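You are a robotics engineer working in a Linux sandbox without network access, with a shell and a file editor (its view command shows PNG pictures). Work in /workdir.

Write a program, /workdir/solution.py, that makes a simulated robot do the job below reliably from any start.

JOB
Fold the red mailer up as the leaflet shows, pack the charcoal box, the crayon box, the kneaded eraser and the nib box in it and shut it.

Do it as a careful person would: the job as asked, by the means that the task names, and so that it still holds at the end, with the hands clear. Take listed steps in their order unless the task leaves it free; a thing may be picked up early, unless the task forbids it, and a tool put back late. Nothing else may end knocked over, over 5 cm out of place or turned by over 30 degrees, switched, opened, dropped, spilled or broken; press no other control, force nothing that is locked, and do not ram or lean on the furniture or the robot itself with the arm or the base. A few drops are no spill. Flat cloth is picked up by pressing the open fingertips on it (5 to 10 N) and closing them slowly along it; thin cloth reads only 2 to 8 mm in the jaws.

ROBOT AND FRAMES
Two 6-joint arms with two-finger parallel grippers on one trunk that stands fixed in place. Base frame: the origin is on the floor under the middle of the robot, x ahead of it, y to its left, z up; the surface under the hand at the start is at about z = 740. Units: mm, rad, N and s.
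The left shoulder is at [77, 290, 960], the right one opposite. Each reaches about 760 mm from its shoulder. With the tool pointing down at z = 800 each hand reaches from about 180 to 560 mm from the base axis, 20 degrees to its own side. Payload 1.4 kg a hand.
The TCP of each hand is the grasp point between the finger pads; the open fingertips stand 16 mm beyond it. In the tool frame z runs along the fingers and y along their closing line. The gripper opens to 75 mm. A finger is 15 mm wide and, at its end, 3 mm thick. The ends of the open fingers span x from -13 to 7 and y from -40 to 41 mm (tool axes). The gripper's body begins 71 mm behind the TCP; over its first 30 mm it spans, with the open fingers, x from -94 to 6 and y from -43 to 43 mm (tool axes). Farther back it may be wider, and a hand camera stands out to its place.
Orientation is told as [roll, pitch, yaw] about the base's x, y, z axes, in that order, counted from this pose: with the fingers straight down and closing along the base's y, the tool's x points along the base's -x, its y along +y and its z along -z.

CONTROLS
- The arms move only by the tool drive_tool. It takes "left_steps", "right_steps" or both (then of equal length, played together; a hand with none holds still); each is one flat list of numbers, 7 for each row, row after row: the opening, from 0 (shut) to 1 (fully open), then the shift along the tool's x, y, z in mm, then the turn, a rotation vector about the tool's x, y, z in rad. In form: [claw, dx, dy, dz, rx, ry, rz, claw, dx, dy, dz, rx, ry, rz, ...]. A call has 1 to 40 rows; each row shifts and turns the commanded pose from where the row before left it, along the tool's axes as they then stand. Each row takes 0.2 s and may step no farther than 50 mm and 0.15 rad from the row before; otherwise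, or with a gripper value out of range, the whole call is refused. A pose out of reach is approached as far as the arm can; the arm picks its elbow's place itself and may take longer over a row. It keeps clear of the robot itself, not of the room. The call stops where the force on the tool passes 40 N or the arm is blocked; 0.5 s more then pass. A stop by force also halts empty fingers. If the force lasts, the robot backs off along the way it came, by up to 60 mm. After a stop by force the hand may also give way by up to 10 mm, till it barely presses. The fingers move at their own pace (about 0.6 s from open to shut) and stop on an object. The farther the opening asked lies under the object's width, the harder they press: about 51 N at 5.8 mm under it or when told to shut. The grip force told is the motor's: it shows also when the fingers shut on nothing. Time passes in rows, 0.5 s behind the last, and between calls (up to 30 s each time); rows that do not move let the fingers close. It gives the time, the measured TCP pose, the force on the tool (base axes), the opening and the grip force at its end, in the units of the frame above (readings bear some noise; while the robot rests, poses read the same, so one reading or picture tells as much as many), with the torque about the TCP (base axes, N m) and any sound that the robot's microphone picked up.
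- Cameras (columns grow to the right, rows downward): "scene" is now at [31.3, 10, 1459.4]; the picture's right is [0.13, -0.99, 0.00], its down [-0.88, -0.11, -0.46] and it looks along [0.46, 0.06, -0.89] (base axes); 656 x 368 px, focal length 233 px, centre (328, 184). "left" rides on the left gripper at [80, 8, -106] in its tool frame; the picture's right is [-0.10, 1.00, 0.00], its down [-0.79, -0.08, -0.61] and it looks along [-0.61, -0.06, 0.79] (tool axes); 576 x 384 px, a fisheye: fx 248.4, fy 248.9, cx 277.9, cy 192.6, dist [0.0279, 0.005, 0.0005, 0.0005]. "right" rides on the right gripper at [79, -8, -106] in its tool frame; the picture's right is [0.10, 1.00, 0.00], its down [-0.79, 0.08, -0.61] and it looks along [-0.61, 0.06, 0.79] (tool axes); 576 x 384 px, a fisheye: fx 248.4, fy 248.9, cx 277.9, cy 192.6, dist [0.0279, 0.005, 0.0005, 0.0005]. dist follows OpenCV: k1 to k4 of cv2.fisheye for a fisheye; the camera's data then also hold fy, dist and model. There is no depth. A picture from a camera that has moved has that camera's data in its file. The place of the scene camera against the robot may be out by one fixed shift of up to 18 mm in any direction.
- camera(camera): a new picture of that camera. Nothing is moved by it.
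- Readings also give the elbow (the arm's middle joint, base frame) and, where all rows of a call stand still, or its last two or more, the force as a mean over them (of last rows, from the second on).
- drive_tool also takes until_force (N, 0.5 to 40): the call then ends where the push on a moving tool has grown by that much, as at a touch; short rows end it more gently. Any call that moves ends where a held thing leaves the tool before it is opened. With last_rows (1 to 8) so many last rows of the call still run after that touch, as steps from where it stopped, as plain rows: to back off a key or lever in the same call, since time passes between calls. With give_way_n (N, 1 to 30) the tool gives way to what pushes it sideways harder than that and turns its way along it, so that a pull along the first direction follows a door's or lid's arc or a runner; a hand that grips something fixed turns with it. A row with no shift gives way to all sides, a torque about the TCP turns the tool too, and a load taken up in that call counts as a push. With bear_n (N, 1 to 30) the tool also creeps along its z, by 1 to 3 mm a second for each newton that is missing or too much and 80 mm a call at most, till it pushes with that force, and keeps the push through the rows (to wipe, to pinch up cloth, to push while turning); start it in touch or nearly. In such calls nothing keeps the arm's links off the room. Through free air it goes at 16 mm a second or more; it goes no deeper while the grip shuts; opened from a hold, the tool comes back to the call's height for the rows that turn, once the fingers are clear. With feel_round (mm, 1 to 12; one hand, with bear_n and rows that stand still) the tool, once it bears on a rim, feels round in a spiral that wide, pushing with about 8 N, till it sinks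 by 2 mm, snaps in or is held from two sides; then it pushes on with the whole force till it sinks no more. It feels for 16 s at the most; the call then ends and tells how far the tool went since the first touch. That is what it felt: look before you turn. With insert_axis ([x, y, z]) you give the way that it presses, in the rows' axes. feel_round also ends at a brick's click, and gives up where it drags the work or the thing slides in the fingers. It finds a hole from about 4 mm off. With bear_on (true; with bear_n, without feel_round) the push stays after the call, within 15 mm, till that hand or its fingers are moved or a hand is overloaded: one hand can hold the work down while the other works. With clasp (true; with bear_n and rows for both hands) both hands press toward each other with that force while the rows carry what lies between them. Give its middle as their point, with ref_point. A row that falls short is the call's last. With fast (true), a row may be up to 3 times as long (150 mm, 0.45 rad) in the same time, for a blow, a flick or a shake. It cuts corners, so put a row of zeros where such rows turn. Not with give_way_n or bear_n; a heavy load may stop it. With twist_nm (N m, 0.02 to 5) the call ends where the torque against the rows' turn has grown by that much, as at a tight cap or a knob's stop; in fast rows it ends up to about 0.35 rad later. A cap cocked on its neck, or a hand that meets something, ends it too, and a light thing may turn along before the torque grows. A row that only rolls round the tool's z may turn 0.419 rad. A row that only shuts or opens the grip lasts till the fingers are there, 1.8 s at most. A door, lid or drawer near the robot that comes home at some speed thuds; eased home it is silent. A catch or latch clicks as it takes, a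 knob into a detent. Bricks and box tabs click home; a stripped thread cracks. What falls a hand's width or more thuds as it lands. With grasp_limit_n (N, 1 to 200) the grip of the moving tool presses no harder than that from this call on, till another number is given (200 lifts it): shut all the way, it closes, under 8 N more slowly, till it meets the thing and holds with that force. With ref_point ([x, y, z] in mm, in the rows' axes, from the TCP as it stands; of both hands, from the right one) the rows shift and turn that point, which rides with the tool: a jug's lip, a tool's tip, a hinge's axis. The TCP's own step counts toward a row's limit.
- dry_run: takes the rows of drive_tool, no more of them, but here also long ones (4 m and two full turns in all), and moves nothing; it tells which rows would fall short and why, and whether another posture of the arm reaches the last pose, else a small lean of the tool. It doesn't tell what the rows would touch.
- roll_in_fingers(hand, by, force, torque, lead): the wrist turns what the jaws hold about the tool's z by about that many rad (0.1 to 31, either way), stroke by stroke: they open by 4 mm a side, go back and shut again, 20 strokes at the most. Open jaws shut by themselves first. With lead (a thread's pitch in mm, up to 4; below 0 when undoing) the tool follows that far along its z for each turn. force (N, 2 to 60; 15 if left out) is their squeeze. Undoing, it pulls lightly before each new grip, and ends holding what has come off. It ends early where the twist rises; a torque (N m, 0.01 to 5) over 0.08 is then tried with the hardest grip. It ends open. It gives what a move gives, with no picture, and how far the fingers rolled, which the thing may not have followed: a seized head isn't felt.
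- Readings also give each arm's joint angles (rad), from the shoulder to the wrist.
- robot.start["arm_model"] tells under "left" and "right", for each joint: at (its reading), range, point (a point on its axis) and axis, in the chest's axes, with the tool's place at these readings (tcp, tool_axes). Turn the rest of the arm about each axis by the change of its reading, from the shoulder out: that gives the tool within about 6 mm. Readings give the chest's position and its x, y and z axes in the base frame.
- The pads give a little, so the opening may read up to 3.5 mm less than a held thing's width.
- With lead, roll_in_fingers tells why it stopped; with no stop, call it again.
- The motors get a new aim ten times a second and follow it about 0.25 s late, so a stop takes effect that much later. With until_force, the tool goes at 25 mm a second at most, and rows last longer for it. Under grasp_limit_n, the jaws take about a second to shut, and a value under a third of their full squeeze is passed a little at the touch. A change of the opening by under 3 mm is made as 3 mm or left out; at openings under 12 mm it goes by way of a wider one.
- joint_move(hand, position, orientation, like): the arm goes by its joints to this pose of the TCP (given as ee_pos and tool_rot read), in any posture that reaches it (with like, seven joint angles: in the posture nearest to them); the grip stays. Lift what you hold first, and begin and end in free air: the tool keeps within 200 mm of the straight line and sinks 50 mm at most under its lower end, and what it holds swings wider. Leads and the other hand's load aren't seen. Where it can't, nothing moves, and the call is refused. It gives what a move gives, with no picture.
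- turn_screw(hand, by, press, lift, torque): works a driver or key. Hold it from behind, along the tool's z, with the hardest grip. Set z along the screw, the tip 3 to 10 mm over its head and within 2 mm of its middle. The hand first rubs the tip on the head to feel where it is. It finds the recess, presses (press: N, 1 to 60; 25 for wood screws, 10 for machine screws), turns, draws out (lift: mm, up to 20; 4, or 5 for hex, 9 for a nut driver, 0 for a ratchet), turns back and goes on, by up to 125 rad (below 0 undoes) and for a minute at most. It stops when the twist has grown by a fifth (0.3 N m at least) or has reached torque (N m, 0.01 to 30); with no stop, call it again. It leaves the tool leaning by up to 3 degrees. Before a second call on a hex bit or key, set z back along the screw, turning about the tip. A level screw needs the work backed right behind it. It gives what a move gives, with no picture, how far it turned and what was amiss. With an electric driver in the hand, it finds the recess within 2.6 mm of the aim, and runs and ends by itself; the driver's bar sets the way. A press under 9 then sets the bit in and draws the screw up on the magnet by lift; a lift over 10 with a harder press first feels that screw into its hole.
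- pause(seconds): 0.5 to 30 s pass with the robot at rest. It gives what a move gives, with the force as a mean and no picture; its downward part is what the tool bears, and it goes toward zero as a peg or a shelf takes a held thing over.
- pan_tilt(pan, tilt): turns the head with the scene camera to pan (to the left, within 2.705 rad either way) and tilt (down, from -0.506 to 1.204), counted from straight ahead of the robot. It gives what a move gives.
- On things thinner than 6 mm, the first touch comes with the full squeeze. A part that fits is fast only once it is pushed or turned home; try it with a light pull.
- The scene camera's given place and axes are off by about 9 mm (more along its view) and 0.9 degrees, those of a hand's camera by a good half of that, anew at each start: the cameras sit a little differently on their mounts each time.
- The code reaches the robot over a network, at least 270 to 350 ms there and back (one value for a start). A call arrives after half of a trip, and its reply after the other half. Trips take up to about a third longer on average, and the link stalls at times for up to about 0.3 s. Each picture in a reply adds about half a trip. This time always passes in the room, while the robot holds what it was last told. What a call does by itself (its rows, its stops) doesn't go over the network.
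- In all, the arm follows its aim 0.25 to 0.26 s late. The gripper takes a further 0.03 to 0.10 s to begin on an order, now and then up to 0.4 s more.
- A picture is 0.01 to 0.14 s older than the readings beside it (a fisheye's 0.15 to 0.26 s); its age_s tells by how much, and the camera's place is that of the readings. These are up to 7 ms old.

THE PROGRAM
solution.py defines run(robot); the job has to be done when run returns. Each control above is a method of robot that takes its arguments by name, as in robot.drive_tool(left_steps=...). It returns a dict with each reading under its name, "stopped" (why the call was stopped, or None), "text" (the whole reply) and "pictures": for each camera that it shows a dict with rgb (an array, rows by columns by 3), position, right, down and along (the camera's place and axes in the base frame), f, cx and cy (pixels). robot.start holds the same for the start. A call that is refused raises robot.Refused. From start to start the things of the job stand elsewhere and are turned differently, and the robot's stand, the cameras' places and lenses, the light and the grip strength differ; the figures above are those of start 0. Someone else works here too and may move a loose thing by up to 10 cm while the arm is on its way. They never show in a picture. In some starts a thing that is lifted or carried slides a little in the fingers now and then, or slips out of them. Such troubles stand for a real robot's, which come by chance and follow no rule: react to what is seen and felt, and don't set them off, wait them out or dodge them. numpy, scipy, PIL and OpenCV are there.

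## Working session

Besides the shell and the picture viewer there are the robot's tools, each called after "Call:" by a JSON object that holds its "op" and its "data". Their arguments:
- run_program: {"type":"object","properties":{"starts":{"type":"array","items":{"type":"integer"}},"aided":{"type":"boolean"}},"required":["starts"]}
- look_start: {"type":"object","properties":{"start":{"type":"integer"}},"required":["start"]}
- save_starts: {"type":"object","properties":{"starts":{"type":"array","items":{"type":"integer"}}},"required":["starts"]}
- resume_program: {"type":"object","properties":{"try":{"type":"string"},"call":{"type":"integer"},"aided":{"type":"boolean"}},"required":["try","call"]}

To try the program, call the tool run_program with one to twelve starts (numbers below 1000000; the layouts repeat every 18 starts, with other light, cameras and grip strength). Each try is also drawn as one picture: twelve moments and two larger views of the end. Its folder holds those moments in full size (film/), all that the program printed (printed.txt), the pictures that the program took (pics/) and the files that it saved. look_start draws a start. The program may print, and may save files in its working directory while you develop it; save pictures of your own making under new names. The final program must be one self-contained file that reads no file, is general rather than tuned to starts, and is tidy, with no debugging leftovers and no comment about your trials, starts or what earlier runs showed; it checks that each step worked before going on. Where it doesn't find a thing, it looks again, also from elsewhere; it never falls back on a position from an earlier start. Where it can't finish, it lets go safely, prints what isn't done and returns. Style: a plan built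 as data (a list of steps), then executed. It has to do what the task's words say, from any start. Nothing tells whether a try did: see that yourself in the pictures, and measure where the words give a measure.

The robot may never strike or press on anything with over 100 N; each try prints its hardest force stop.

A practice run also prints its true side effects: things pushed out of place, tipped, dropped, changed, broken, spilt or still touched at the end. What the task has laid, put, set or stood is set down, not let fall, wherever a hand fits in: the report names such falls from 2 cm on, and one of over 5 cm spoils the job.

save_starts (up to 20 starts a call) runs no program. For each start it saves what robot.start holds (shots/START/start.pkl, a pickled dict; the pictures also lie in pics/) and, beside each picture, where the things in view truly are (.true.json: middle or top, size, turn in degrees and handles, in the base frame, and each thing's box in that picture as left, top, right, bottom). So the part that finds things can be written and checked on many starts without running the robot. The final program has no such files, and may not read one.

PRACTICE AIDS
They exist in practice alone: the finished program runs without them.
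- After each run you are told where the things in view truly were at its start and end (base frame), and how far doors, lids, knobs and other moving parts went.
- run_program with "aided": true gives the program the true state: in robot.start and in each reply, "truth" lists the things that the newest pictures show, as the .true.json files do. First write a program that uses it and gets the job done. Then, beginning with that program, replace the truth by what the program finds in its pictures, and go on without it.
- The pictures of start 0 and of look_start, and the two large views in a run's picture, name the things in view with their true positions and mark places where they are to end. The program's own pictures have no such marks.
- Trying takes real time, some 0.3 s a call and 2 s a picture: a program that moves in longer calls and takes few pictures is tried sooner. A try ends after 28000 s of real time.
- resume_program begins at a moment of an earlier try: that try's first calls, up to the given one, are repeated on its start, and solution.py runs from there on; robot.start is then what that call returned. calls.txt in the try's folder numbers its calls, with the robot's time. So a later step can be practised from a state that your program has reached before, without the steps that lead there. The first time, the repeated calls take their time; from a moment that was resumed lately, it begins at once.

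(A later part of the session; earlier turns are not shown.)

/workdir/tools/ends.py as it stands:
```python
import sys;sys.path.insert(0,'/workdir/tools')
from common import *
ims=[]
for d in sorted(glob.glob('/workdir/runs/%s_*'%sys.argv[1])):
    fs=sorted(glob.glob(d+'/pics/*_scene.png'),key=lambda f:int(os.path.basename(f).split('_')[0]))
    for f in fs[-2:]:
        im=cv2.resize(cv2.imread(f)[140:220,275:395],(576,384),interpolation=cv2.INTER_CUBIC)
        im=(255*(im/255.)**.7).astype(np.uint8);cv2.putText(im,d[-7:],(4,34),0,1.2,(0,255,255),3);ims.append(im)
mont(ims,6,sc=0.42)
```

Call:
{"op": "run_program", "data": {"starts": [127,128,129,130,131,132]}}

```text
start 127: the program ran to its end; ended at 1354 s after 481 calls; force stops 1, the hardest at 40 N; side effects: none; picture: runs/123_start127/film.png
truly, at the start (base frame, mm): red mailer middle [377.0, 3.0, 741.0], turned -87.0 degrees; charcoal box middle [542.0, 316.0, 748.0], turned -117.0 degrees; red mailer inside top [381.0, 3.0, 743.0], turned -87.0 degrees; crayon box middle [357.0, -305.0, 748.0], turned -44.0 degrees; kneaded eraser middle [378.0, 283.0, 748.0], turned 107.0 degrees; nib box middle [585.0, -254.0, 748.0], turned 97.0 degrees; red mailer left front ear middle [295.0, 117.0, 741.0], turned to -0.0 degrees (shut 90.0, open 0.0); red mailer right front ear middle [306.0, -117.0, 741.0], turned to -0.0 degrees (shut 90.0, open 0.0); red mailer left outer wall middle [371.0, 128.0, 741.0], turned to -0.0 degrees (shut 90.0, open 0.0); red mailer left wall top middle [369.0, 158.0, 741.0], turned to -0.0 degrees (shut 90.0, open 0.0); red mailer right outer wall middle [383.0, -122.0, 741.0], turned to -0.0 degrees (shut 90.0, open 0.0); red mailer left inner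 wall middle [368.0, 187.0, 741.0], turned to 0.0 degrees (shut 90.0, open 0.0); red mailer right wall top middle [384.0, -151.0, 741.0], turned to -0.0 degrees (shut 90.0, open 0.0); red mailer front wall middle [299.0, 0.0, 741.0], turned to 0.0 degrees (shut 90.0, open 0.0); red mailer right inner wall middle [386.0, -180.0, 741.0], turned to 0.0 degrees (shut 90.0, open 0.0); red mailer left back ear middle [448.0, 124.0, 741.0], turned to 0.0 degrees (shut 90.0, open 0.0)
truly, at the end (base frame, mm): red mailer right wall top middle [401.0, -104.0, 794.0], turned to 94.6 degrees (shut 90.0, open 0.0); red mailer right outer wall middle [401.0, -108.0, 768.0], turned to 89.5 degrees (shut 90.0, open 0.0); red mailer left wall top middle [412.0, 86.0, 794.0], turned to 94.7 degrees (shut 90.0, open 0.0); red mailer right inner wall middle [401.0, -100.0, 768.0], turned to 84.6 degrees (shut 90.0, open 0.0); red mailer right lid wing middle [402.0, -96.0, 773.0], turned to 91.2 degrees (shut 90.0, open 0.0); red mailer left outer wall middle [413.0, 89.0, 768.0], turned to 89.5 degrees (shut 90.0, open 0.0); red mailer left inner wall middle [412.0, 82.0, 768.0], turned to 84.5 degrees (shut 90.0, open 0.0); red mailer left lid wing middle [413.0, 77.0, 773.0], turned to 93.1 degrees (shut 90.0, open 0.0); red mailer lid middle [407.0, -9.0, 792.0], turned to 91.3 degrees (shut 90.0, open 0.0); red mailer front wall middle [355.0, -6.0, 768.0], turned to 89.3 degrees (shut 90.0, open 0.0); red mailer tuck flap middle [358.0, -6.0, 767.0], turned to 88.2 degrees (shut 90.0, open 0.0); red mailer back wall middle [458.0, -12.0, 768.0], turned to 91.2 degrees (shut 90.0, open 0.0); straight arm middle [489.0, -621.0, 747.0], turned -84.0 degrees; bent leg middle [360.0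, -683.0, 751.0], turned -95.0 degrees
truly, parts that move: red mailer left front ear turns from 90 (shut) to 0 (open) degrees: -0 at the start, -0 to 142.1 on the way, 89.4 at the end; red mailer right front ear turns from 90 (shut) to 0 (open) degrees: -0 at the start, -0 to 145.4 on the way, 89.4 at the end; red mailer left outer wall turns from 90 (shut) to 0 (open) degrees: -0 at the start, -0 to 90.5 on the way, 89.5 at the end; red mailer left wall top turns from 90 (shut) to 0 (open) degrees: -0 at the start, -0.2 to 95 on the way, 94.7 at the end; red mailer right outer wall turns from 90 (shut) to 0 (open) degrees: -0 at the start, -0 to 90.5 on the way, 89.5 at the end; red mailer left inner wall turns from 90 (shut) to 0 (open) degrees: 0 at the start, -0.1 to 112.2 on the way, 84.5 at the end; red mailer right wall top turns from 90 (shut) to 0 (open) degrees: -0 at the start, -0 to 97.1 on the way, 94.6 at the end; red mailer front wall turns from 90 (shut) to 0 (open) degrees: 0 at the start, -0.8 to 94.4 on the way, 89.3 at the end
roll the first side wall in: a move was cut short: stopped in row 4 (right hand): the force on the tool passed its limit at 40 N (the readings are from after the stop); the commanded pose is now the measured one
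The mailer is folded, packed and shut.

start 128: the program ran to its end; ended at 1283 s after 463 calls; force stops 0; side effects: none; picture: runs/123_start128/film.png
truly, at the start (base frame, mm): red mailer middle [465.0, 150.0, 741.0], turned -43.0 degrees; charcoal box middle [525.0, 444.0, 748.0], turned 3.0 degrees; red mailer inside top [468.0, 153.0, 743.0], turned -43.0 degrees; crayon box middle [671.0, -55.0, 748.0], turned 101.0 degrees; kneaded eraser middle [395.0, 415.0, 748.0], turned -29.0 degrees; nib box middle [432.0, -204.0, 748.0], turned -159.0 degrees; bent leg middle [409.0, -583.0, 751.0], turned -95.0 degrees; straight arm middle [539.0, -521.0, 747.0], turned -84.0 degrees; red mailer left inner wall middle [330.0, 275.0, 741.0], turned to -0.0 degrees (shut 90.0, open 0.0); red mailer left wall top middle [352.0, 255.0, 741.0], turned to -0.0 degrees (shut 90.0, open 0.0); red mailer left lid wing middle [493.0, 335.0, 741.0], turned to 0.0 degrees (shut 90.0, open 0.0); red mailer left back ear middle [431.0, 286.0, 741.0], turned to 0.0 degrees (shut 90.0, open 0.0); red mailer left outer wall middle [373.0, 235.0, 741.0], turned to -0.0 degrees (shut 90.0, open 0.0); leaflet middle [789.0, -590.0, 873.0], turned -90.0 degrees
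truly, at the end (base frame, mm): red mailer right wall top middle [405.0, -104.0, 794.0], turned to 94.1 degrees (shut 90.0, open 0.0); red mailer right outer wall middle [404.0, -107.0, 768.0], turned to 89.5 degrees (shut 90.0, open 0.0); red mailer left wall top middle [422.0, 86.0, 794.0], turned to 94.8 degrees (shut 90.0, open 0.0); red mailer right inner wall middle [405.0, -100.0, 768.0], turned to 85.1 degrees (shut 90.0, open 0.0); red mailer right lid wing middle [406.0, -96.0, 773.0], turned to 89.6 degrees (shut 90.0, open 0.0); red mailer left outer wall middle [422.0, 89.0, 768.0], turned to 89.5 degrees (shut 90.0, open 0.0); red mailer left inner wall middle [421.0, 82.0, 768.0], turned to 84.4 degrees (shut 90.0, open 0.0); red mailer left lid wing middle [421.0, 76.0, 773.0], turned to 94.6 degrees (shut 90.0, open 0.0); red mailer lid middle [414.0, -9.0, 792.0], turned to 91.3 degrees (shut 90.0, open 0.0); bent leg middle [409.0, -583.0, 751.0], turned -95.0 degrees; red mailer front wall middle [362.0, -5.0, 768.0], turned to 89.2 degrees (shut 90.0, open 0.0); red mailer tuck flap middle [365.0, -5.0, 767.0], turned to 88.2 degrees (shut 90.0, open 0.0); straight arm middle [539.0, -521.0, 747.0], turned -84.0 degrees; red mailer back wall middle [464.0, -14.0, 768.0], turned to 91.2 degrees (shut 90.0, open 0.0)
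truly, parts that move: red mailer left inner wall turns from 90 (shut) to 0 (open) degrees: -0 at the start, -0.2 to 110.6 on the way, 84.4 at the end; red mailer left wall top turns from 90 (shut) to 0 (open) degrees: -0 at the start, -0.3 to 96.8 on the way, 94.8 at the end; red mailer left lid wing turns from 90 (shut) to 0 (open) degrees: 0 at the start, 0 to 163.6 on the way, 94.6 at the end; red mailer left back ear turns from 90 (shut) to 0 (open) degrees: 0 at the start, -38.7 to 143.2 on the way, 89.4 at the end; red mailer left outer wall turns from 90 (shut) to 0 (open) degrees: -0 at the start, -0 to 90.5 on the way, 89.5 at the end; red mailer left front ear turns from 90 (shut) to 0 (open) degrees: -0 at the start, -0.1 to 145.7 on the way, 89.4 at the end; red mailer back wall turns from 90 (shut) to 0 (open) degrees: -0 at the start, -0 to 149.2 on the way, 91.2 at the end; red mailer lid turns from 90 (shut) to 0 (open) degrees: -0 at the start, -62 to 91.4 on the way, 91.3 at the end
pack the kneaded eraser: the kneaded eraser is not seen where it was
The mailer is folded, packed and shut.

start 129: the program ran to its end; ended at 1317 s after 455 calls; force stops 1, the hardest at 40 N; side effects: none; picture: runs/123_start129/film.png
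truly, at the start (base frame, mm): red mailer middle [354.0, -79.0, 741.0], turned -129.0 degrees; charcoal box middle [334.0, 308.0, 748.0], turned 150.0 degrees; red mailer inside top [358.0, -82.0, 743.0], turned -129.0 degrees; crayon box middle [348.0, -361.0, 748.0], turned 146.0 degrees; kneaded eraser middle [543.0, 112.0, 748.0], turned -139.0 degrees; nib box middle [482.0, -359.0, 748.0], turned 24.0 degrees; red mailer right back ear middle [341.0, -219.0, 741.0], turned to 0.0 degrees (shut 90.0, open 0.0); red mailer front wall middle [294.0, -31.0, 741.0], turned to 0.0 degrees (shut 90.0, open 0.0); red mailer right outer wall middle [277.0, -177.0, 741.0], turned to -0.0 degrees (shut 90.0, open 0.0); red mailer right wall top middle [258.0, -200.0, 741.0], turned to -0.0 degrees (shut 90.0, open 0.0); red mailer right lid wing middle [410.0, -259.0, 741.0], turned to 0.0 degrees (shut 90.0, open 0.0); red mailer left front ear middle [368.0, 60.0, 741.0], turned to -0.0 degrees (shut 90.0, open 0.0); red mailer back wall middle [416.0, -128.0, 741.0], turned to -0.0 degrees (shut 90.0, open 0.0); red mailer right inner wall middle [240.0, -223.0, 741.0], turned to -0.0 degrees (shut 90.0, open 0.0); red mailer lid middle [475.0, -175.0, 741.0], turned to -0.0 degrees (shut 90.0, open 0.0); red mailer right front ear middle [221.0, -123.0, 741.0], turned to -0.0 degrees (shut 90.0, open 0.0)
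truly, at the end (base frame, mm): red mailer right wall top middle [406.0, -99.0, 794.0], turned to 91.8 degrees (shut 90.0, open 0.0); red mailer left wall top middle [415.0, 92.0, 794.0], turned to 94.6 degrees (shut 90.0, open 0.0); red mailer right outer wall middle [405.0, -102.0, 768.0], turned to 89.5 degrees (shut 90.0, open 0.0); red mailer right inner wall middle [406.0, -95.0, 769.0], turned to 87.4 degrees (shut 90.0, open 0.0); red mailer right lid wing middle [407.0, -91.0, 773.0], turned to 88.8 degrees (shut 90.0, open 0.0); red mailer left outer wall middle [415.0, 95.0, 768.0], turned to 89.5 degrees (shut 90.0, open 0.0); red mailer left inner wall middle [414.0, 88.0, 768.0], turned to 84.7 degrees (shut 90.0, open 0.0); red mailer left lid wing middle [415.0, 82.0, 773.0], turned to 93.8 degrees (shut 90.0, open 0.0); red mailer lid middle [411.0, -3.0, 792.0], turned to 91.4 degrees (shut 90.0, open 0.0); red mailer front wall middle [358.0, -1.0, 768.0], turned to 89.3 degrees (shut 90.0, open 0.0); red mailer back wall middle [461.0, -6.0, 768.0], turned to 91.2 degrees (shut 90.0, open 0.0); straight arm middle [439.0, -671.0, 747.0], turned -84.0 degrees
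truly, parts that move: red mailer right back ear turns from 90 (shut) to 0 (open) degrees: 0 at the start, -36.8 to 142.7 on the way, 89.4 at the end; red mailer front wall turns from 90 (shut) to 0 (open) degrees: 0 at the start, -1 to 94.1 on the way, 89.3 at the end; red mailer right outer wall turns from 90 (shut) to 0 (open) degrees: -0 at the start, -0 to 90.5 on the way, 89.5 at the end; red mailer right wall top turns from 90 (shut) to 0 (open) degrees: -0 at the start, -0 to 96.3 on the way, 91.8 at the end; red mailer right lid wing turns from 90 (shut) to 0 (open) degrees: 0 at the start, 0 to 151.8 on the way, 88.8 at the end; red mailer left front ear turns from 90 (shut) to 0 (open) degrees: -0 at the start, -0 to 142.6 on the way, 89.4 at the end; red mailer back wall turns from 90 (shut) to 0 (open) degrees: -0 at the start, -0.1 to 148.8 on the way, 91.2 at the end; red mailer right inner wall turns from 90 (shut) to 0 (open) degrees: -0 at the start, -0 to 110.4 on the way, 87.4 at the end
The mailer is folded, packed and shut.

start 130: the program ran to its end; ended at 1310 s after 466 calls; force stops 1, the hardest at 40 N; side effects: none; picture: runs/123_start130/film.png
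truly, at the start (base frame, mm): red mailer middle [486.0, -78.0, 741.0], turned 139.0 degrees; charcoal box middle [588.0, 147.0, 748.0], turned -32.0 degrees; red mailer inside top [484.0, -81.0, 743.0], turned 139.0 degrees; crayon box middle [408.0, -434.0, 748.0], turned -154.0 degrees; kneaded eraser middle [657.0, 52.0, 748.0], turned -87.0 degrees; nib box middle [548.0, -339.0, 748.0], turned 42.0 degrees; red mailer tuck flap middle [339.0, -250.0, 741.0], turned to -0.0 degrees (shut 90.0, open 0.0); red mailer lid middle [386.0, -195.0, 741.0], turned to -0.0 degrees (shut 90.0, open 0.0); red mailer left lid wing middle [466.0, -265.0, 741.0], turned to 0.0 degrees (shut 90.0, open 0.0); red mailer right lid wing middle [305.0, -127.0, 741.0], turned to 0.0 degrees (shut 90.0, open 0.0); red mailer back wall middle [436.0, -137.0, 741.0], turned to -0.0 degrees (shut 90.0, open 0.0); red mailer left back ear middle [526.0, -212.0, 741.0], turned to 0.0 degrees (shut 90.0, open 0.0); red mailer right back ear middle [347.0, -60.0, 741.0], turned to 0.0 degrees (shut 90.0, open 0.0); red mailer left outer wall middle [581.0, -159.0, 741.0], turned to -0.0 degrees (shut 90.0, open 0.0); red mailer left wall top middle [604.0, -178.0, 741.0], turned to -0.0 degrees (shut 90.0, open 0.0); red mailer left inner wall middle [626.0, -197.0, 741.0], turned to -0.0 degrees (shut 90.0, open 0.0)
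truly, at the end (base frame, mm): red mailer right wall top middle [406.0, -94.0, 794.0], turned to 94.7 degrees (shut 90.0, open 0.0); red mailer left wall top middle [416.0, 97.0, 794.0], turned to 94.1 degrees (shut 90.0, open 0.0); red mailer right outer wall middle [406.0, -97.0, 768.0], turned to 89.5 degrees (shut 90.0, open 0.0); red mailer right inner wall middle [406.0, -90.0, 768.0], turned to 84.5 degrees (shut 90.0, open 0.0); red mailer right lid wing middle [407.0, -86.0, 773.0], turned to 88.8 degrees (shut 90.0, open 0.0); red mailer left outer wall middle [416.0, 100.0, 768.0], turned to 89.5 degrees (shut 90.0, open 0.0); red mailer left inner wall middle [416.0, 93.0, 768.0], turned to 85.1 degrees (shut 90.0, open 0.0); red mailer left lid wing middle [416.0, 87.0, 773.0], turned to 93.7 degrees (shut 90.0, open 0.0); red mailer lid middle [411.0, 1.0, 792.0], turned to 91.1 degrees (shut 90.0, open 0.0); red mailer front wall middle [359.0, 4.0, 768.0], turned to 89.1 degrees (shut 90.0, open 0.0); red mailer tuck flap middle [362.0, 4.0, 767.0], turned to 88.4 degrees (shut 90.0, open 0.0); red mailer back wall middle [462.0, -1.0, 768.0], turned to 91.4 degrees (shut 90.0, open 0.0)
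truly, parts that move: red mailer tuck flap turns from 90 (shut) to 0 (open) degrees: -0 at the start, -24.8 to 140.9 on the way, 88.4 at the end; red mailer lid turns from 90 (shut) to 0 (open) degrees: -0 at the start, -62.8 to 91.3 on the way, 91.1 at the end; red mailer left lid wing turns from 90 (shut) to 0 (open) degrees: 0 at the start, 0 to 161.9 on the way, 93.7 at the end; red mailer right lid wing turns from 90 (shut) to 0 (open) degrees: 0 at the start, 0 to 153.2 on the way, 88.8 at the end; red mailer back wall turns from 90 (shut) to 0 (open) degrees: -0 at the start, -0.2 to 146.7 on the way, 91.4 at the end; red mailer left back ear turns from 90 (shut) to 0 (open) degrees: 0 at the start, -27.9 to 141.8 on the way, 89.4 at the end; red mailer right back ear turns from 90 (shut) to 0 (open) degrees: 0 at the start, -27.9 to 138.7 on the way, 89.4 at the end; red mailer left outer wall turns from 90 (shut) to 0 (open) degrees: -0 at the start, -0 to 90.5 on the way, 89.5 at the end
make room: the kneaded eraser is not seen where it was
pack the nib box: the nib box is not seen where it was
The mailer is folded, packed and shut.

start 131: the program ran to its end; ended at 1261 s after 444 calls; force stops 1, the hardest at 40 N; side effects: none; picture: runs/123_start131/film.png
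truly, at the start (base frame, mm): red mailer middle [476.0, 15.0, 741.0], turned -107.0 degrees; charcoal box middle [467.0, 413.0, 748.0], turned -40.0 degrees; red mailer inside top [480.0, 13.0, 743.0], turned -107.0 degrees; crayon box middle [429.0, -323.0, 748.0], turned 6.0 degrees; kneaded eraser middle [482.0, 292.0, 748.0], turned -120.0 degrees; nib box middle [541.0, -182.0, 748.0], turned -127.0 degrees; red mailer right front ear middle [369.0, -75.0, 741.0], turned to -0.0 degrees (shut 90.0, open 0.0); red mailer left front ear middle [437.0, 149.0, 742.0], turned to -0.0 degrees (shut 90.0, open 0.0); red mailer front wall middle [402.0, 37.0, 741.0], turned to 0.0 degrees (shut 90.0, open 0.0); red mailer right wall top middle [431.0, -134.0, 741.0], turned to -0.0 degrees (shut 90.0, open 0.0); red mailer right inner wall middle [422.0, -161.0, 741.0], turned to -0.0 degrees (shut 90.0, open 0.0); red mailer right outer wall middle [440.0, -105.0, 741.0], turned to -0.0 degrees (shut 90.0, open 0.0); red mailer left outer wall middle [513.0, 134.0, 741.0], turned to -0.0 degrees (shut 90.0, open 0.0); red mailer left wall top middle [522.0, 163.0, 742.0], turned to -0.0 degrees (shut 90.0, open 0.0); red mailer left inner wall middle [530.0, 190.0, 742.0], turned to -0.0 degrees (shut 90.0, open 0.0); red mailer right back ear middle [515.0, -120.0, 741.0], turned to 0.0 degrees (shut 90.0, open 0.0)
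truly, at the end (base frame, mm): red mailer right wall top middle [414.0, -98.0, 794.0], turned to 94.7 degrees (shut 90.0, open 0.0); red mailer left wall top middle [417.0, 92.0, 794.0], turned to 94.8 degrees (shut 90.0, open 0.0); red mailer right outer wall middle [414.0, -101.0, 768.0], turned to 89.5 degrees (shut 90.0, open 0.0); red mailer right inner wall middle [414.0, -94.0, 768.0], turned to 84.5 degrees (shut 90.0, open 0.0); red mailer right lid wing middle [415.0, -90.0, 773.0], turned to 89.7 degrees (shut 90.0, open 0.0); red mailer left outer wall middle [417.0, 96.0, 768.0], turned to 89.5 degrees (shut 90.0, open 0.0); red mailer left inner wall middle [417.0, 89.0, 768.0], turned to 84.4 degrees (shut 90.0, open 0.0); red mailer left lid wing middle [417.0, 83.0, 773.0], turned to 94.0 degrees (shut 90.0, open 0.0); red mailer lid middle [416.0, -3.0, 792.0], turned to 91.1 degrees (shut 90.0, open 0.0); red mailer front wall middle [364.0, -2.0, 768.0], turned to 89.1 degrees (shut 90.0, open 0.0); red mailer back wall middle [467.0, -4.0, 768.0], turned to 91.3 degrees (shut 90.0, open 0.0); straight arm middle [539.0, -621.0, 747.0], turned -84.0 degrees; bent leg middle [409.0, -683.0, 751.0], turned -95.0 degrees
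truly, parts that move: red mailer right front ear turns from 90 (shut) to 0 (open) degrees: -0 at the start, -0 to 146.2 on the way, 89.4 at the end; red mailer left front ear turns from 90 (shut) to 0 (open) degrees: -0 at the start, -0 to 142.7 on the way, 89.4 at the end; red mailer front wall turns from 90 (shut) to 0 (open) degrees: 0 at the start, 0 to 95.9 on the way, 89.1 at the end; red mailer right wall top turns from 90 (shut) to 0 (open) degrees: -0 at the start, -0 to 95 on the way, 94.7 at the end; red mailer right inner wall turns from 90 (shut) to 0 (open) degrees: -0 at the start, -0 to 111.1 on the way, 84.5 at the end; red mailer right outer wall turns from 90 (shut) to 0 (open) degrees: -0 at the start, -0.1 to 90.5 on the way, 89.5 at the end; red mailer left outer wall turns from 90 (shut) to 0 (open) degrees: -0 at the start, -0 to 90.5 on the way, 89.5 at the end; red mailer left wall top turns from 90 (shut) to 0 (open) degrees: -0 at the start, -0.1 to 96 on the way, 94.8 at the end
The mailer is folded, packed and shut.

start 132: the program ran to its end; ended at 1124 s after 411 calls; force stops 0; side effects: none; picture: runs/123_start132/film.png
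truly, at the start (base frame, mm): red mailer middle [442.0, -68.0, 741.0], turned 85.0 degrees; charcoal box middle [572.0, 246.0, 748.0], turned -21.0 degrees; red mailer inside top [438.0, -68.0, 743.0], turned 85.0 degrees; crayon box middle [498.0, -438.0, 748.0], turned 165.0 degrees; kneaded eraser middle [582.0, 108.0, 748.0], turned 13.0 degrees; nib box middle [353.0, -383.0, 748.0], turned 92.0 degrees; red mailer left back ear middle [355.0, -178.0, 741.0], turned to 0.0 degrees (shut 90.0, open 0.0); red mailer left lid wing middle [278.0, -159.0, 741.0], turned to 0.0 degrees (shut 90.0, open 0.0); red mailer left wall top middle [428.0, -222.0, 741.0], turned to -0.0 degrees (shut 90.0, open 0.0); red mailer left inner wall middle [425.0, -251.0, 741.0], turned to 0.0 degrees (shut 90.0, open 0.0); red mailer left outer wall middle [430.0, -193.0, 741.0], turned to -0.0 degrees (shut 90.0, open 0.0); red mailer back wall middle [364.0, -61.0, 741.0], turned to -0.0 degrees (shut 90.0, open 0.0); red mailer lid middle [288.0, -54.0, 741.0], turned to -0.0 degrees (shut 90.0, open 0.0); red mailer left front ear middle [507.0, -192.0, 741.0], turned to -0.0 degrees (shut 90.0, open 0.0); red mailer tuck flap middle [216.0, -47.0, 741.0], turned to -0.0 degrees (shut 90.0, open 0.0); red mailer front wall middle [519.0, -75.0, 741.0], turned to 0.0 degrees (shut 90.0, open 0.0)
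truly, at the end (base frame, mm): red mailer right wall top middle [399.0, -105.0, 794.0], turned to 94.0 degrees (shut 90.0, open 0.0); red mailer left wall top middle [408.0, 85.0, 794.0], turned to 94.4 degrees (shut 90.0, open 0.0); red mailer right outer wall middle [399.0, -108.0, 768.0], turned to 89.5 degrees (shut 90.0, open 0.0); red mailer right inner wall middle [400.0, -101.0, 768.0], turned to 85.2 degrees (shut 90.0, open 0.0); red mailer right lid wing middle [400.0, -97.0, 773.0], turned to 90.0 degrees (shut 90.0, open 0.0); red mailer left outer wall middle [408.0, 89.0, 768.0], turned to 89.5 degrees (shut 90.0, open 0.0); red mailer left inner wall middle [408.0, 82.0, 768.0], turned to 84.8 degrees (shut 90.0, open 0.0); red mailer left lid wing middle [408.0, 76.0, 773.0], turned to 94.3 degrees (shut 90.0, open 0.0); red mailer lid middle [404.0, -10.0, 792.0], turned to 91.3 degrees (shut 90.0, open 0.0); red mailer front wall middle [352.0, -7.0, 768.0], turned to 89.3 degrees (shut 90.0, open 0.0); red mailer back wall middle [454.0, -12.0, 768.0], turned to 91.2 degrees (shut 90.0, open 0.0)
truly, parts that move: red mailer left back ear turns from 90 (shut) to 0 (open) degrees: 0 at the start, -30.5 to 145.4 on the way, 89.4 at the end; red mailer left lid wing turns from 90 (shut) to 0 (open) degrees: 0 at the start, 0 to 163.1 on the way, 94.3 at the end; red mailer left wall top turns from 90 (shut) to 0 (open) degrees: -0 at the start, -0.1 to 94.6 on the way, 94.4 at the end; red mailer left inner wall turns from 90 (shut) to 0 (open) degrees: 0 at the start, -0.1 to 110.4 on the way, 84.8 at the end; red mailer left outer wall turns from 90 (shut) to 0 (open) degrees: -0 at the start, -0.6 to 90.4 on the way, 89.5 at the end; red mailer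 back wall turns from 90 (shut) to 0 (open) degrees: -0 at the start, -0 to 147.4 on the way, 91.2 at the end; red mailer lid turns from 90 (shut) to 0 (open) degrees: -0 at the start, -60.2 to 91.5 on the way, 91.3 at the end; red mailer left front ear turns from 90 (shut) to 0 (open) degrees: -0 at the start, -0 to 143.1 on the way, 89.4 at the end
The mailer is folded, packed and shut.
```

```bash
cd /workdir && python tools/ends.py 123; cmp solution.py data/final_123.py && echo same
```

```text
same
```

View /workdir/pics/t.png

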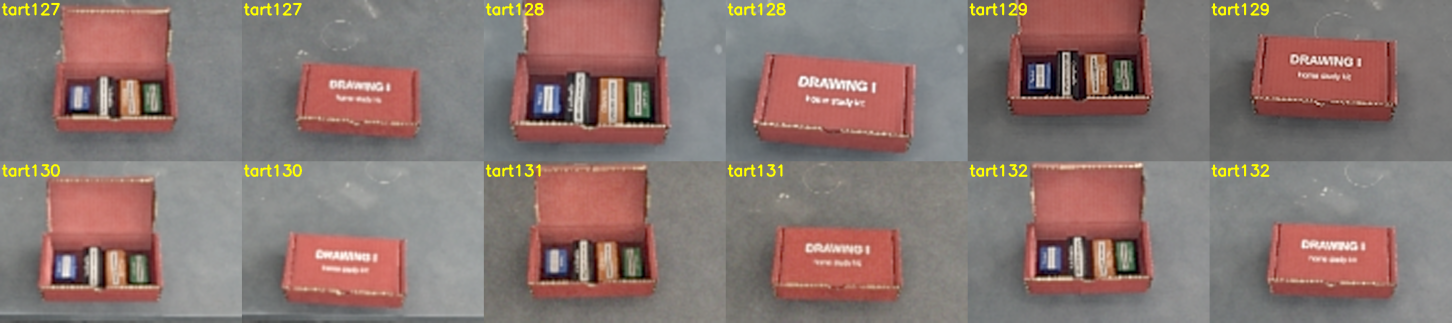

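Call:
{"op": "run_program", "data": {"starts": [133,134,135,136,137,138,139,140,141,142,143,144]}}

```text
start 133: the program ran to its end; ended at 1248 s after 434 calls; force stops 0; side effects: none; picture: runs/124_start133/film.png
truly, at the start (base frame, mm): red mailer middle [399.0, -32.0, 741.0], turned 93.0 degrees; charcoal box middle [335.0, 263.0, 748.0], turned 101.0 degrees; red mailer inside top [395.0, -32.0, 743.0], turned 93.0 degrees; crayon box middle [424.0, -293.0, 748.0], turned 94.0 degrees; kneaded eraser middle [520.0, 243.0, 748.0], turned -178.0 degrees; nib box middle [326.0, -426.0, 748.0], turned -31.0 degrees; red mailer left back ear middle [328.0, -152.0, 741.0], turned to 0.0 degrees (shut 90.0, open 0.0); red mailer left lid wing middle [249.0, -145.0, 741.0], turned to 0.0 degrees (shut 90.0, open 0.0); red mailer right lid wing middle [240.0, 67.0, 741.0], turned to 0.0 degrees (shut 90.0, open 0.0); red mailer right back ear middle [318.0, 82.0, 741.0], turned to 0.0 degrees (shut 90.0, open 0.0); red mailer left outer wall middle [405.0, -157.0, 741.0], turned to -0.0 degrees (shut 90.0, open 0.0); red mailer left wall top middle [406.0, -187.0, 741.0], turned to -0.0 degrees (shut 90.0, open 0.0); red mailer back wall middle [321.0, -35.0, 741.0], turned to -0.0 degrees (shut 90.0, open 0.0); red mailer lid middle [245.0, -39.0, 741.0], turned to -0.0 degrees (shut 90.0, open 0.0); red mailer left inner wall middle [408.0, -215.0, 741.0], turned to -0.0 degrees (shut 90.0, open 0.0); red mailer right outer wall middle [394.0, 93.0, 741.0], turned to -0.0 degrees (shut 90.0, open 0.0)
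truly, at the end (base frame, mm): red mailer right wall top middle [408.0, -100.0, 794.0], turned to 94.7 degrees (shut 90.0, open 0.0); red mailer right outer wall middle [408.0, -103.0, 768.0], turned to 89.5 degrees (shut 90.0, open 0.0); red mailer left wall top middle [416.0, 90.0, 794.0], turned to 94.9 degrees (shut 90.0, open 0.0); red mailer right inner wall middle [408.0, -96.0, 768.0], turned to 84.5 degrees (shut 90.0, open 0.0); red mailer right lid wing middle [409.0, -92.0, 773.0], turned to 88.8 degrees (shut 90.0, open 0.0); red mailer left outer wall middle [416.0, 94.0, 768.0], turned to 89.5 degrees (shut 90.0, open 0.0); red mailer left inner wall middle [416.0, 87.0, 768.0], turned to 84.3 degrees (shut 90.0, open 0.0); red mailer left lid wing middle [416.0, 81.0, 773.0], turned to 93.7 degrees (shut 90.0, open 0.0); red mailer lid middle [413.0, -5.0, 792.0], turned to 91.2 degrees (shut 90.0, open 0.0); red mailer front wall middle [360.0, -3.0, 768.0], turned to 89.2 degrees (shut 90.0, open 0.0); red mailer tuck flap middle [363.0, -3.0, 767.0], turned to 88.3 degrees (shut 90.0, open 0.0); red mailer back wall middle [463.0, -7.0, 768.0], turned to 91.3 degrees (shut 90.0, open 0.0); straight arm middle [489.0, -671.0, 747.0], turned -84.0 degrees
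truly, parts that move: red mailer left back ear turns from 90 (shut) to 0 (open) degrees: 0 at the start, -55.5 to 142.1 on the way, 89.4 at the end; red mailer left lid wing turns from 90 (shut) to 0 (open) degrees: 0 at the start, 0 to 161.7 on the way, 93.7 at the end; red mailer right lid wing turns from 90 (shut) to 0 (open) degrees: 0 at the start, 0 to 153.6 on the way, 88.8 at the end; red mailer right back ear turns from 90 (shut) to 0 (open) degrees: 0 at the start, -55.5 to 143.1 on the way, 89.4 at the end; red mailer left outer wall turns from 90 (shut) to 0 (open) degrees: -0 at the start, -0.1 to 90.5 on the way, 89.5 at the end; red mailer left wall top turns from 90 (shut) to 0 (open) degrees: -0 at the start, -0.2 to 97.1 on the way, 94.9 at the end; red mailer back wall turns from 90 (shut) to 0 (open) degrees: -0 at the start, -0 to 153.9 on the way, 91.3 at the end; red mailer lid turns from 90 (shut) to 0 (open) degrees: -0 at the start, -63.8 to 91.4 on the way, 91.2 at the end
The mailer is folded, packed and shut.

start 134: the program ran to its end; ended at 1212 s after 433 calls; force stops 0; side effects: none; picture: runs/124_start134/film.png
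truly, at the start (base frame, mm): red mailer middle [409.0, 67.0, 741.0], turned 111.0 degrees; charcoal box middle [368.0, 353.0, 748.0], turned 37.0 degrees; red mailer inside top [405.0, 65.0, 743.0], turned 111.0 degrees; crayon box middle [407.0, -269.0, 748.0], turned 60.0 degrees; kneaded eraser middle [481.0, 293.0, 748.0], turned 76.0 degrees; nib box middle [485.0, -312.0, 748.0], turned -100.0 degrees; red mailer right inner wall middle [343.0, 238.0, 741.0], turned to 0.0 degrees (shut 90.0, open 0.0); red mailer right wall top middle [353.0, 211.0, 741.0], turned to 0.0 degrees (shut 90.0, open 0.0); red mailer right outer wall middle [364.0, 183.0, 741.0], turned to -0.0 degrees (shut 90.0, open 0.0); red mailer right front ear middle [438.0, 204.0, 741.0], turned to -0.0 degrees (shut 90.0, open 0.0); red mailer right back ear middle [295.0, 149.0, 741.0], turned to 0.0 degrees (shut 90.0, open 0.0); red mailer left lid wing middle [302.0, -88.0, 741.0], turned to 0.0 degrees (shut 90.0, open 0.0); red mailer left back ear middle [379.0, -70.0, 741.0], turned to 0.0 degrees (shut 90.0, open 0.0); red mailer front wall middle [481.0, 95.0, 741.0], turned to 0.0 degrees (shut 90.0, open 0.0); red mailer right lid wing middle [226.0, 110.0, 741.0], turned to 0.0 degrees (shut 90.0, open 0.0); red mailer lid middle [264.0, 11.0, 741.0], turned to -0.0 degrees (shut 90.0, open 0.0)
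truly, at the end (base frame, mm): red mailer right wall top middle [411.0, -94.0, 794.0], turned to 94.7 degrees (shut 90.0, open 0.0); red mailer left wall top middle [418.0, 97.0, 794.0], turned to 94.9 degrees (shut 90.0, open 0.0); red mailer right outer wall middle [411.0, -97.0, 768.0], turned to 89.5 degrees (shut 90.0, open 0.0); red mailer right inner wall middle [411.0, -90.0, 768.0], turned to 84.5 degrees (shut 90.0, open 0.0); red mailer right lid wing middle [412.0, -85.0, 773.0], turned to 91.3 degrees (shut 90.0, open 0.0); red mailer left outer wall middle [418.0, 100.0, 768.0], turned to 89.5 degrees (shut 90.0, open 0.0); red mailer left inner wall middle [418.0, 93.0, 768.0], turned to 84.3 degrees (shut 90.0, open 0.0); red mailer left lid wing middle [418.0, 87.0, 773.0], turned to 93.5 degrees (shut 90.0, open 0.0); red mailer lid middle [415.0, 1.0, 792.0], turned to 91.3 degrees (shut 90.0, open 0.0); red mailer front wall middle [363.0, 3.0, 768.0], turned to 89.2 degrees (shut 90.0, open 0.0); red mailer tuck flap middle [366.0, 3.0, 767.0], turned to 88.2 degrees (shut 90.0, open 0.0); red mailer back wall middle [466.0, 0.0, 768.0], turned to 91.2 degrees (shut 90.0, open 0.0); straight arm middle [489.0, -671.0, 747.0], turned -84.0 degrees
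truly, parts that move: red mailer right inner wall turns from 90 (shut) to 0 (open) degrees: 0 at the start, 0 to 111.5 on the way, 84.5 at the end; red mailer right wall top turns from 90 (shut) to 0 (open) degrees: 0 at the start, -0.1 to 95.8 on the way, 94.7 at the end; red mailer right outer wall turns from 90 (shut) to 0 (open) degrees: -0 at the start, -0 to 90.5 on the way, 89.5 at the end; red mailer right front ear turns from 90 (shut) to 0 (open) degrees: -0 at the start, -0 to 143.4 on the way, 89.4 at the end; red mailer right back ear turns from 90 (shut) to 0 (open) degrees: 0 at the start, -32 to 138.8 on the way, 89.4 at the end; red mailer left lid wing turns from 90 (shut) to 0 (open) degrees: 0 at the start, 0 to 161.6 on the way, 93.5 at the end; red mailer left back ear turns from 90 (shut) to 0 (open) degrees: 0 at the start, -32 to 142.8 on the way, 89.4 at the end; red mailer front wall turns from 90 (shut) to 0 (open) degrees: 0 at the start, -0.2 to 95 on the way, 89.2 at the end
The mailer is folded, packed and shut.

start 135: the program ran to its end; ended at 1224 s after 439 calls; force stops 0; side effects: none; picture: runs/124_start135/film.png
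truly, at the start (base frame, mm): red mailer middle [460.0, 33.0, 741.0], turned -61.0 degrees; charcoal box middle [580.0, 281.0, 748.0], turned 8.0 degrees; red mailer inside top [463.0, 35.0, 743.0], turned -61.0 degrees; crayon box middle [564.0, -234.0, 748.0], turned 174.0 degrees; kneaded eraser middle [702.0, 268.0, 748.0], turned -73.0 degrees; nib box middle [554.0, -408.0, 748.0], turned -143.0 degrees; red mailer left front ear middle [336.0, 98.0, 741.0], turned to -0.0 degrees (shut 90.0, open 0.0); red mailer left wall top middle [385.0, 168.0, 741.0], turned to -0.0 degrees (shut 90.0, open 0.0); red mailer left inner wall middle [371.0, 194.0, 741.0], turned to -0.0 degrees (shut 90.0, open 0.0); red mailer left outer wall middle [399.0, 142.0, 741.0], turned to -0.0 degrees (shut 90.0, open 0.0); red mailer front wall middle [392.0, -5.0, 741.0], turned to 0.0 degrees (shut 90.0, open 0.0); red mailer left back ear middle [470.0, 173.0, 741.0], turned to 0.0 degrees (shut 90.0, open 0.0); red mailer right front ear middle [450.0, -107.0, 741.0], turned to -0.0 degrees (shut 90.0, open 0.0); red mailer back wall middle [528.0, 71.0, 741.0], turned to -0.0 degrees (shut 90.0, open 0.0); red mailer left lid wing middle [544.0, 201.0, 741.0], turned to 0.0 degrees (shut 90.0, open 0.0); red mailer right outer wall middle [520.0, -76.0, 741.0], turned to -0.0 degrees (shut 90.0, open 0.0)
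truly, at the end (base frame, mm): red mailer right wall top middle [417.0, -93.0, 794.0], turned to 94.7 degrees (shut 90.0, open 0.0); red mailer right outer wall middle [416.0, -97.0, 768.0], turned to 89.5 degrees (shut 90.0, open 0.0); red mailer left wall top middle [430.0, 96.0, 794.0], turned to 94.9 degrees (shut 90.0, open 0.0); red mailer right inner wall middle [417.0, -90.0, 768.0], turned to 84.5 degrees (shut 90.0, open 0.0); red mailer right lid wing middle [418.0, -86.0, 773.0], turned to 88.8 degrees (shut 90.0, open 0.0); red mailer left outer wall middle [431.0, 100.0, 768.0], turned to 89.5 degrees (shut 90.0, open 0.0); red mailer left inner wall middle [430.0, 93.0, 768.0], turned to 84.4 degrees (shut 90.0, open 0.0); red mailer left lid wing middle [430.0, 87.0, 773.0], turned to 93.8 degrees (shut 90.0, open 0.0); red mailer lid middle [424.0, 1.0, 792.0], turned to 91.3 degrees (shut 90.0, open 0.0); red mailer front wall middle [372.0, 5.0, 768.0], turned to 89.2 degrees (shut 90.0, open 0.0); red mailer tuck flap middle [375.0, 5.0, 767.0], turned to 88.2 degrees (shut 90.0, open 0.0); red mailer back wall middle [474.0, -2.0, 768.0], turned to 91.3 degrees (shut 90.0, open 0.0); straight arm middle [589.0, -621.0, 747.0], turned -84.0 degrees; bent leg middle [460.0, -683.0, 751.0], turned -95.0 degrees
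truly, parts that move: red mailer left front ear turns from 90 (shut) to 0 (open) degrees: -0 at the start, -0 to 145.6 on the way, 89.4 at the end; red mailer left wall top turns from 90 (shut) to 0 (open) degrees: -0 at the start, -0.1 to 95 on the way, 94.9 at the end; red mailer left inner wall turns from 90 (shut) to 0 (open) degrees: -0 at the start, -0.1 to 111.2 on the way, 84.4 at the end; red mailer left outer wall turns from 90 (shut) to 0 (open) degrees: -0 at the start, -0 to 90.5 on the way, 89.5 at the end; red mailer front wall turns from 90 (shut) to 0 (open) degrees: 0 at the start, -0.2 to 95.8 on the way, 89.2 at the end; red mailer left back ear turns from 90 (shut) to 0 (open) degrees: 0 at the start, -27.4 to 141.9 on the way, 89.4 at the end; red mailer right front ear turns from 90 (shut) to 0 (open) degrees: -0 at the start, -0 to 142.1 on the way, 89.4 at the end; red mailer back wall turns from 90 (shut) to 0 (open) degrees: -0 at the start, -0 to 146 on the way, 91.3 at the end
The mailer is folded, packed and shut.

start 136: the program ran to its end; ended at 1256 s after 448 calls; force stops 0; side effects: none; picture: runs/124_start136/film.png
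truly, at the start (base frame, mm): red mailer middle [431.0, 23.0, 741.0], turned -73.0 degrees; charcoal box middle [423.0, 330.0, 748.0], turned -115.0 degrees; red mailer inside top [435.0, 24.0, 743.0], turned -73.0 degrees; crayon box middle [578.0, -330.0, 748.0], turned 61.0 degrees; kneaded eraser middle [739.0, 170.0, 748.0], turned -16.0 degrees; nib box middle [496.0, -296.0, 748.0], turned 31.0 degrees; red mailer left front ear middle [323.0, 112.0, 741.0], turned to -0.0 degrees (shut 90.0, open 0.0); red mailer right front ear middle [393.0, -112.0, 741.0], turned to -0.0 degrees (shut 90.0, open 0.0); red mailer left outer wall middle [394.0, 142.0, 741.0], turned to -0.0 degrees (shut 90.0, open 0.0); red mailer left wall top middle [385.0, 170.0, 741.0], turned to -0.0 degrees (shut 90.0, open 0.0); red mailer front wall middle [357.0, -1.0, 741.0], turned to 0.0 degrees (shut 90.0, open 0.0); red mailer left inner wall middle [377.0, 198.0, 741.0], turned to 0.0 degrees (shut 90.0, open 0.0); red mailer right outer wall middle [468.0, -97.0, 741.0], turned to -0.0 degrees (shut 90.0, open 0.0); red mailer left back ear middle [470.0, 157.0, 741.0], turned to 0.0 degrees (shut 90.0, open 0.0); red mailer right wall top middle [477.0, -125.0, 741.0], turned to -0.0 degrees (shut 90.0, open 0.0); red mailer right inner wall middle [485.0, -153.0, 741.0], turned to 0.0 degrees (shut 90.0, open 0.0)
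truly, at the end (base frame, mm): red mailer right wall top middle [406.0, -104.0, 794.0], turned to 94.7 degrees (shut 90.0, open 0.0); red mailer right outer wall middle [406.0, -107.0, 768.0], turned to 89.5 degrees (shut 90.0, open 0.0); red mailer left wall top middle [422.0, 86.0, 794.0], turned to 94.8 degrees (shut 90.0, open 0.0); red mailer right inner wall middle [407.0, -100.0, 768.0], turned to 84.5 degrees (shut 90.0, open 0.0); red mailer right lid wing middle [408.0, -96.0, 773.0], turned to 88.8 degrees (shut 90.0, open 0.0); red mailer left outer wall middle [422.0, 89.0, 768.0], turned to 89.5 degrees (shut 90.0, open 0.0); red mailer left inner wall middle [422.0, 82.0, 768.0], turned to 84.4 degrees (shut 90.0, open 0.0); red mailer left lid wing middle [422.0, 76.0, 773.0], turned to 94.1 degrees (shut 90.0, open 0.0); red mailer lid middle [415.0, -9.0, 792.0], turned to 91.2 degrees (shut 90.0, open 0.0); red mailer front wall middle [363.0, -5.0, 768.0], turned to 89.2 degrees (shut 90.0, open 0.0); red mailer tuck flap middle [366.0, -5.0, 767.0], turned to 88.3 degrees (shut 90.0, open 0.0); red mailer back wall middle [465.0, -13.0, 768.0], turned to 91.3 degrees (shut 90.0, open 0.0); straight arm middle [539.0, -671.0, 747.0], turned -84.0 degrees
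truly, parts that move: red mailer left front ear turns from 90 (shut) to 0 (open) degrees: -0 at the start, -0.1 to 143.8 on the way, 89.4 at the end; red mailer right front ear turns from 90 (shut) to 0 (open) degrees: -0 at the start, -0 to 141.7 on the way, 89.4 at the end; red mailer left outer wall turns from 90 (shut) to 0 (open) degrees: -0 at the start, -0 to 90.5 on the way, 89.5 at the end; red mailer left wall top turns from 90 (shut) to 0 (open) degrees: -0 at the start, -0.3 to 97.1 on the way, 94.8 at the end; red mailer front wall turns from 90 (shut) to 0 (open) degrees: 0 at the start, -0.3 to 95.1 on the way, 89.2 at the end; red mailer left inner wall turns from 90 (shut) to 0 (open) degrees: 0 at the start, -0.2 to 110.6 on the way, 84.4 at the end; red mailer right outer wall turns from 90 (shut) to 0 (open) degrees: -0 at the start, -0 to 90.5 on the way, 89.5 at the end; red mailer left back ear turns from 90 (shut) to 0 (open) degrees: 0 at the start, -50.5 to 140.2 on the way, 89.4 at the end
The mailer is folded, packed and shut.

start 137: the program ran to its end; ended at 1357 s after 488 calls; force stops 0; side effects: none; picture: runs/124_start137/film.png
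truly, at the start (base frame, mm): red mailer middle [428.0, -80.0, 741.0], turned -77.0 degrees; charcoal box middle [513.0, 135.0, 748.0], turned 9.0 degrees; red mailer inside top [432.0, -79.0, 743.0], turned -77.0 degrees; crayon box middle [339.0, -297.0, 748.0], turned 67.0 degrees; kneaded eraser middle [397.0, 182.0, 748.0], turned 20.0 degrees; nib box middle [619.0, -235.0, 748.0], turned -18.0 degrees; red mailer right front ear middle [379.0, -211.0, 741.0], turned to -0.0 degrees (shut 90.0, open 0.0); red mailer left inner wall middle [387.0, 99.0, 741.0], turned to 0.0 degrees (shut 90.0, open 0.0); red mailer left wall top middle [394.0, 71.0, 741.0], turned to -0.0 degrees (shut 90.0, open 0.0); red mailer left front ear middle [327.0, 17.0, 741.0], turned to -0.0 degrees (shut 90.0, open 0.0); red mailer front wall middle [352.0, -97.0, 741.0], turned to 0.0 degrees (shut 90.0, open 0.0); red mailer left outer wall middle [400.0, 42.0, 741.0], turned to -0.0 degrees (shut 90.0, open 0.0); red mailer right outer wall middle [456.0, -202.0, 741.0], turned to -0.0 degrees (shut 90.0, open 0.0); red mailer right wall top middle [462.0, -231.0, 741.0], turned to -0.0 degrees (shut 90.0, open 0.0); red mailer right inner wall middle [469.0, -259.0, 741.0], turned to 0.0 degrees (shut 90.0, open 0.0); red mailer left back ear middle [477.0, 51.0, 741.0], turned to 0.0 degrees (shut 90.0, open 0.0)
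truly, at the end (base frame, mm): red mailer right wall top middle [416.0, -101.0, 794.0], turned to 93.7 degrees (shut 90.0, open 0.0); red mailer right outer wall middle [416.0, -104.0, 768.0], turned to 89.5 degrees (shut 90.0, open 0.0); red mailer left wall top middle [428.0, 89.0, 794.0], turned to 94.9 degrees (shut 90.0, open 0.0); red mailer right inner wall middle [417.0, -97.0, 768.0], turned to 85.5 degrees (shut 90.0, open 0.0); red mailer right lid wing middle [418.0, -93.0, 773.0], turned to 89.0 degrees (shut 90.0, open 0.0); red mailer left outer wall middle [429.0, 93.0, 768.0], turned to 89.5 degrees (shut 90.0, open 0.0); red mailer left inner wall middle [428.0, 86.0, 768.0], turned to 84.3 degrees (shut 90.0, open 0.0); red mailer left lid wing middle [428.0, 80.0, 773.0], turned to 94.1 degrees (shut 90.0, open 0.0); red mailer lid middle [423.0, -6.0, 792.0], turned to 91.2 degrees (shut 90.0, open 0.0); red mailer front wall middle [371.0, -2.0, 768.0], turned to 89.2 degrees (shut 90.0, open 0.0); red mailer tuck flap middle [374.0, -3.0, 767.0], turned to 88.3 degrees (shut 90.0, open 0.0); red mailer back wall middle [473.0, -9.0, 768.0], turned to 91.3 degrees (shut 90.0, open 0.0); straight arm middle [489.0, -671.0, 747.0], turned -84.0 degrees
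truly, parts that move: red mailer right front ear turns from 90 (shut) to 0 (open) degrees: -0 at the start, -0 to 144.7 on the way, 89.4 at the end; red mailer left inner wall turns from 90 (shut) to 0 (open) degrees: 0 at the start, -0.1 to 110.5 on the way, 84.3 at the end; red mailer left wall top turns from 90 (shut) to 0 (open) degrees: -0 at the start, -0.1 to 95 on the way, 94.9 at the end; red mailer left front ear turns from 90 (shut) to 0 (open) degrees: -0 at the start, -0 to 142.9 on the way, 89.4 at the end; red mailer front wall turns from 90 (shut) to 0 (open) degrees: 0 at the start, -0.4 to 93.9 on the way, 89.2 at the end; red mailer left outer wall turns from 90 (shut) to 0 (open) degrees: -0 at the start, -0 to 90.5 on the way, 89.5 at the end; red mailer right outer wall turns from 90 (shut) to 0 (open) degrees: -0 at the start, -0 to 90.5 on the way, 89.5 at the end; red mailer right wall top turns from 90 (shut) to 0 (open) degrees: -0 at the start, -0 to 98.1 on the way, 93.7 at the end
make room: the crayon box is not seen where it was
The mailer is folded, packed and shut.

start 138: the program ran to its end; ended at 1331 s after 471 calls; force stops 0; side effects: none; picture: runs/124_start138/film.png
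truly, at the start (base frame, mm): red mailer middle [432.0, -74.0, 741.0], turned -63.0 degrees; charcoal box middle [323.0, 251.0, 748.0], turned -128.0 degrees; red mailer inside top [436.0, -72.0, 743.0], turned -63.0 degrees; crayon box middle [408.0, -296.0, 748.0], turned 111.0 degrees; kneaded eraser middle [439.0, 132.0, 748.0], turned 175.0 degrees; nib box middle [327.0, -313.0, 748.0], turned 117.0 degrees; red mailer left inner wall middle [348.0, 89.0, 741.0], turned to 0.0 degrees (shut 90.0, open 0.0); red mailer left wall top middle [361.0, 64.0, 741.0], turned to -0.0 degrees (shut 90.0, open 0.0); red mailer right front ear middle [418.0, -213.0, 741.0], turned to -0.0 degrees (shut 90.0, open 0.0); red mailer front wall middle [363.0, -110.0, 741.0], turned to 0.0 degrees (shut 90.0, open 0.0); red mailer left outer wall middle [375.0, 37.0, 741.0], turned to -0.0 degrees (shut 90.0, open 0.0); red mailer left front ear middle [310.0, -5.0, 741.0], turned to -0.0 degrees (shut 90.0, open 0.0); red mailer left back ear middle [446.0, 65.0, 741.0], turned to 0.0 degrees (shut 90.0, open 0.0); red mailer right outer wall middle [490.0, -185.0, 741.0], turned to -0.0 degrees (shut 90.0, open 0.0); red mailer right wall top middle [503.0, -211.0, 741.0], turned to -0.0 degrees (shut 90.0, open 0.0); red mailer right inner wall middle [517.0, -237.0, 741.0], turned to 0.0 degrees (shut 90.0, open 0.0)
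truly, at the end (base frame, mm): red mailer right wall top middle [413.0, -103.0, 794.0], turned to 94.7 degrees (shut 90.0, open 0.0); red mailer left wall top middle [426.0, 87.0, 794.0], turned to 94.9 degrees (shut 90.0, open 0.0); red mailer right outer wall middle [413.0, -107.0, 768.0], turned to 89.5 degrees (shut 90.0, open 0.0); red mailer right inner wall middle [413.0, -100.0, 768.0], turned to 84.5 degrees (shut 90.0, open 0.0); red mailer right lid wing middle [414.0, -95.0, 773.0], turned to 91.1 degrees (shut 90.0, open 0.0); red mailer left outer wall middle [426.0, 90.0, 768.0], turned to 89.5 degrees (shut 90.0, open 0.0); red mailer left inner wall middle [425.0, 83.0, 768.0], turned to 84.3 degrees (shut 90.0, open 0.0); red mailer left lid wing middle [426.0, 77.0, 773.0], turned to 94.5 degrees (shut 90.0, open 0.0); red mailer lid middle [420.0, -8.0, 792.0], turned to 91.2 degrees (shut 90.0, open 0.0); red mailer front wall middle [368.0, -5.0, 768.0], turned to 89.2 degrees (shut 90.0, open 0.0); red mailer tuck flap middle [371.0, -5.0, 767.0], turned to 88.3 degrees (shut 90.0, open 0.0); red mailer back wall middle [470.0, -12.0, 768.0], turned to 91.3 degrees (shut 90.0, open 0.0); straight arm middle [489.0, -671.0, 747.0], turned -84.0 degrees
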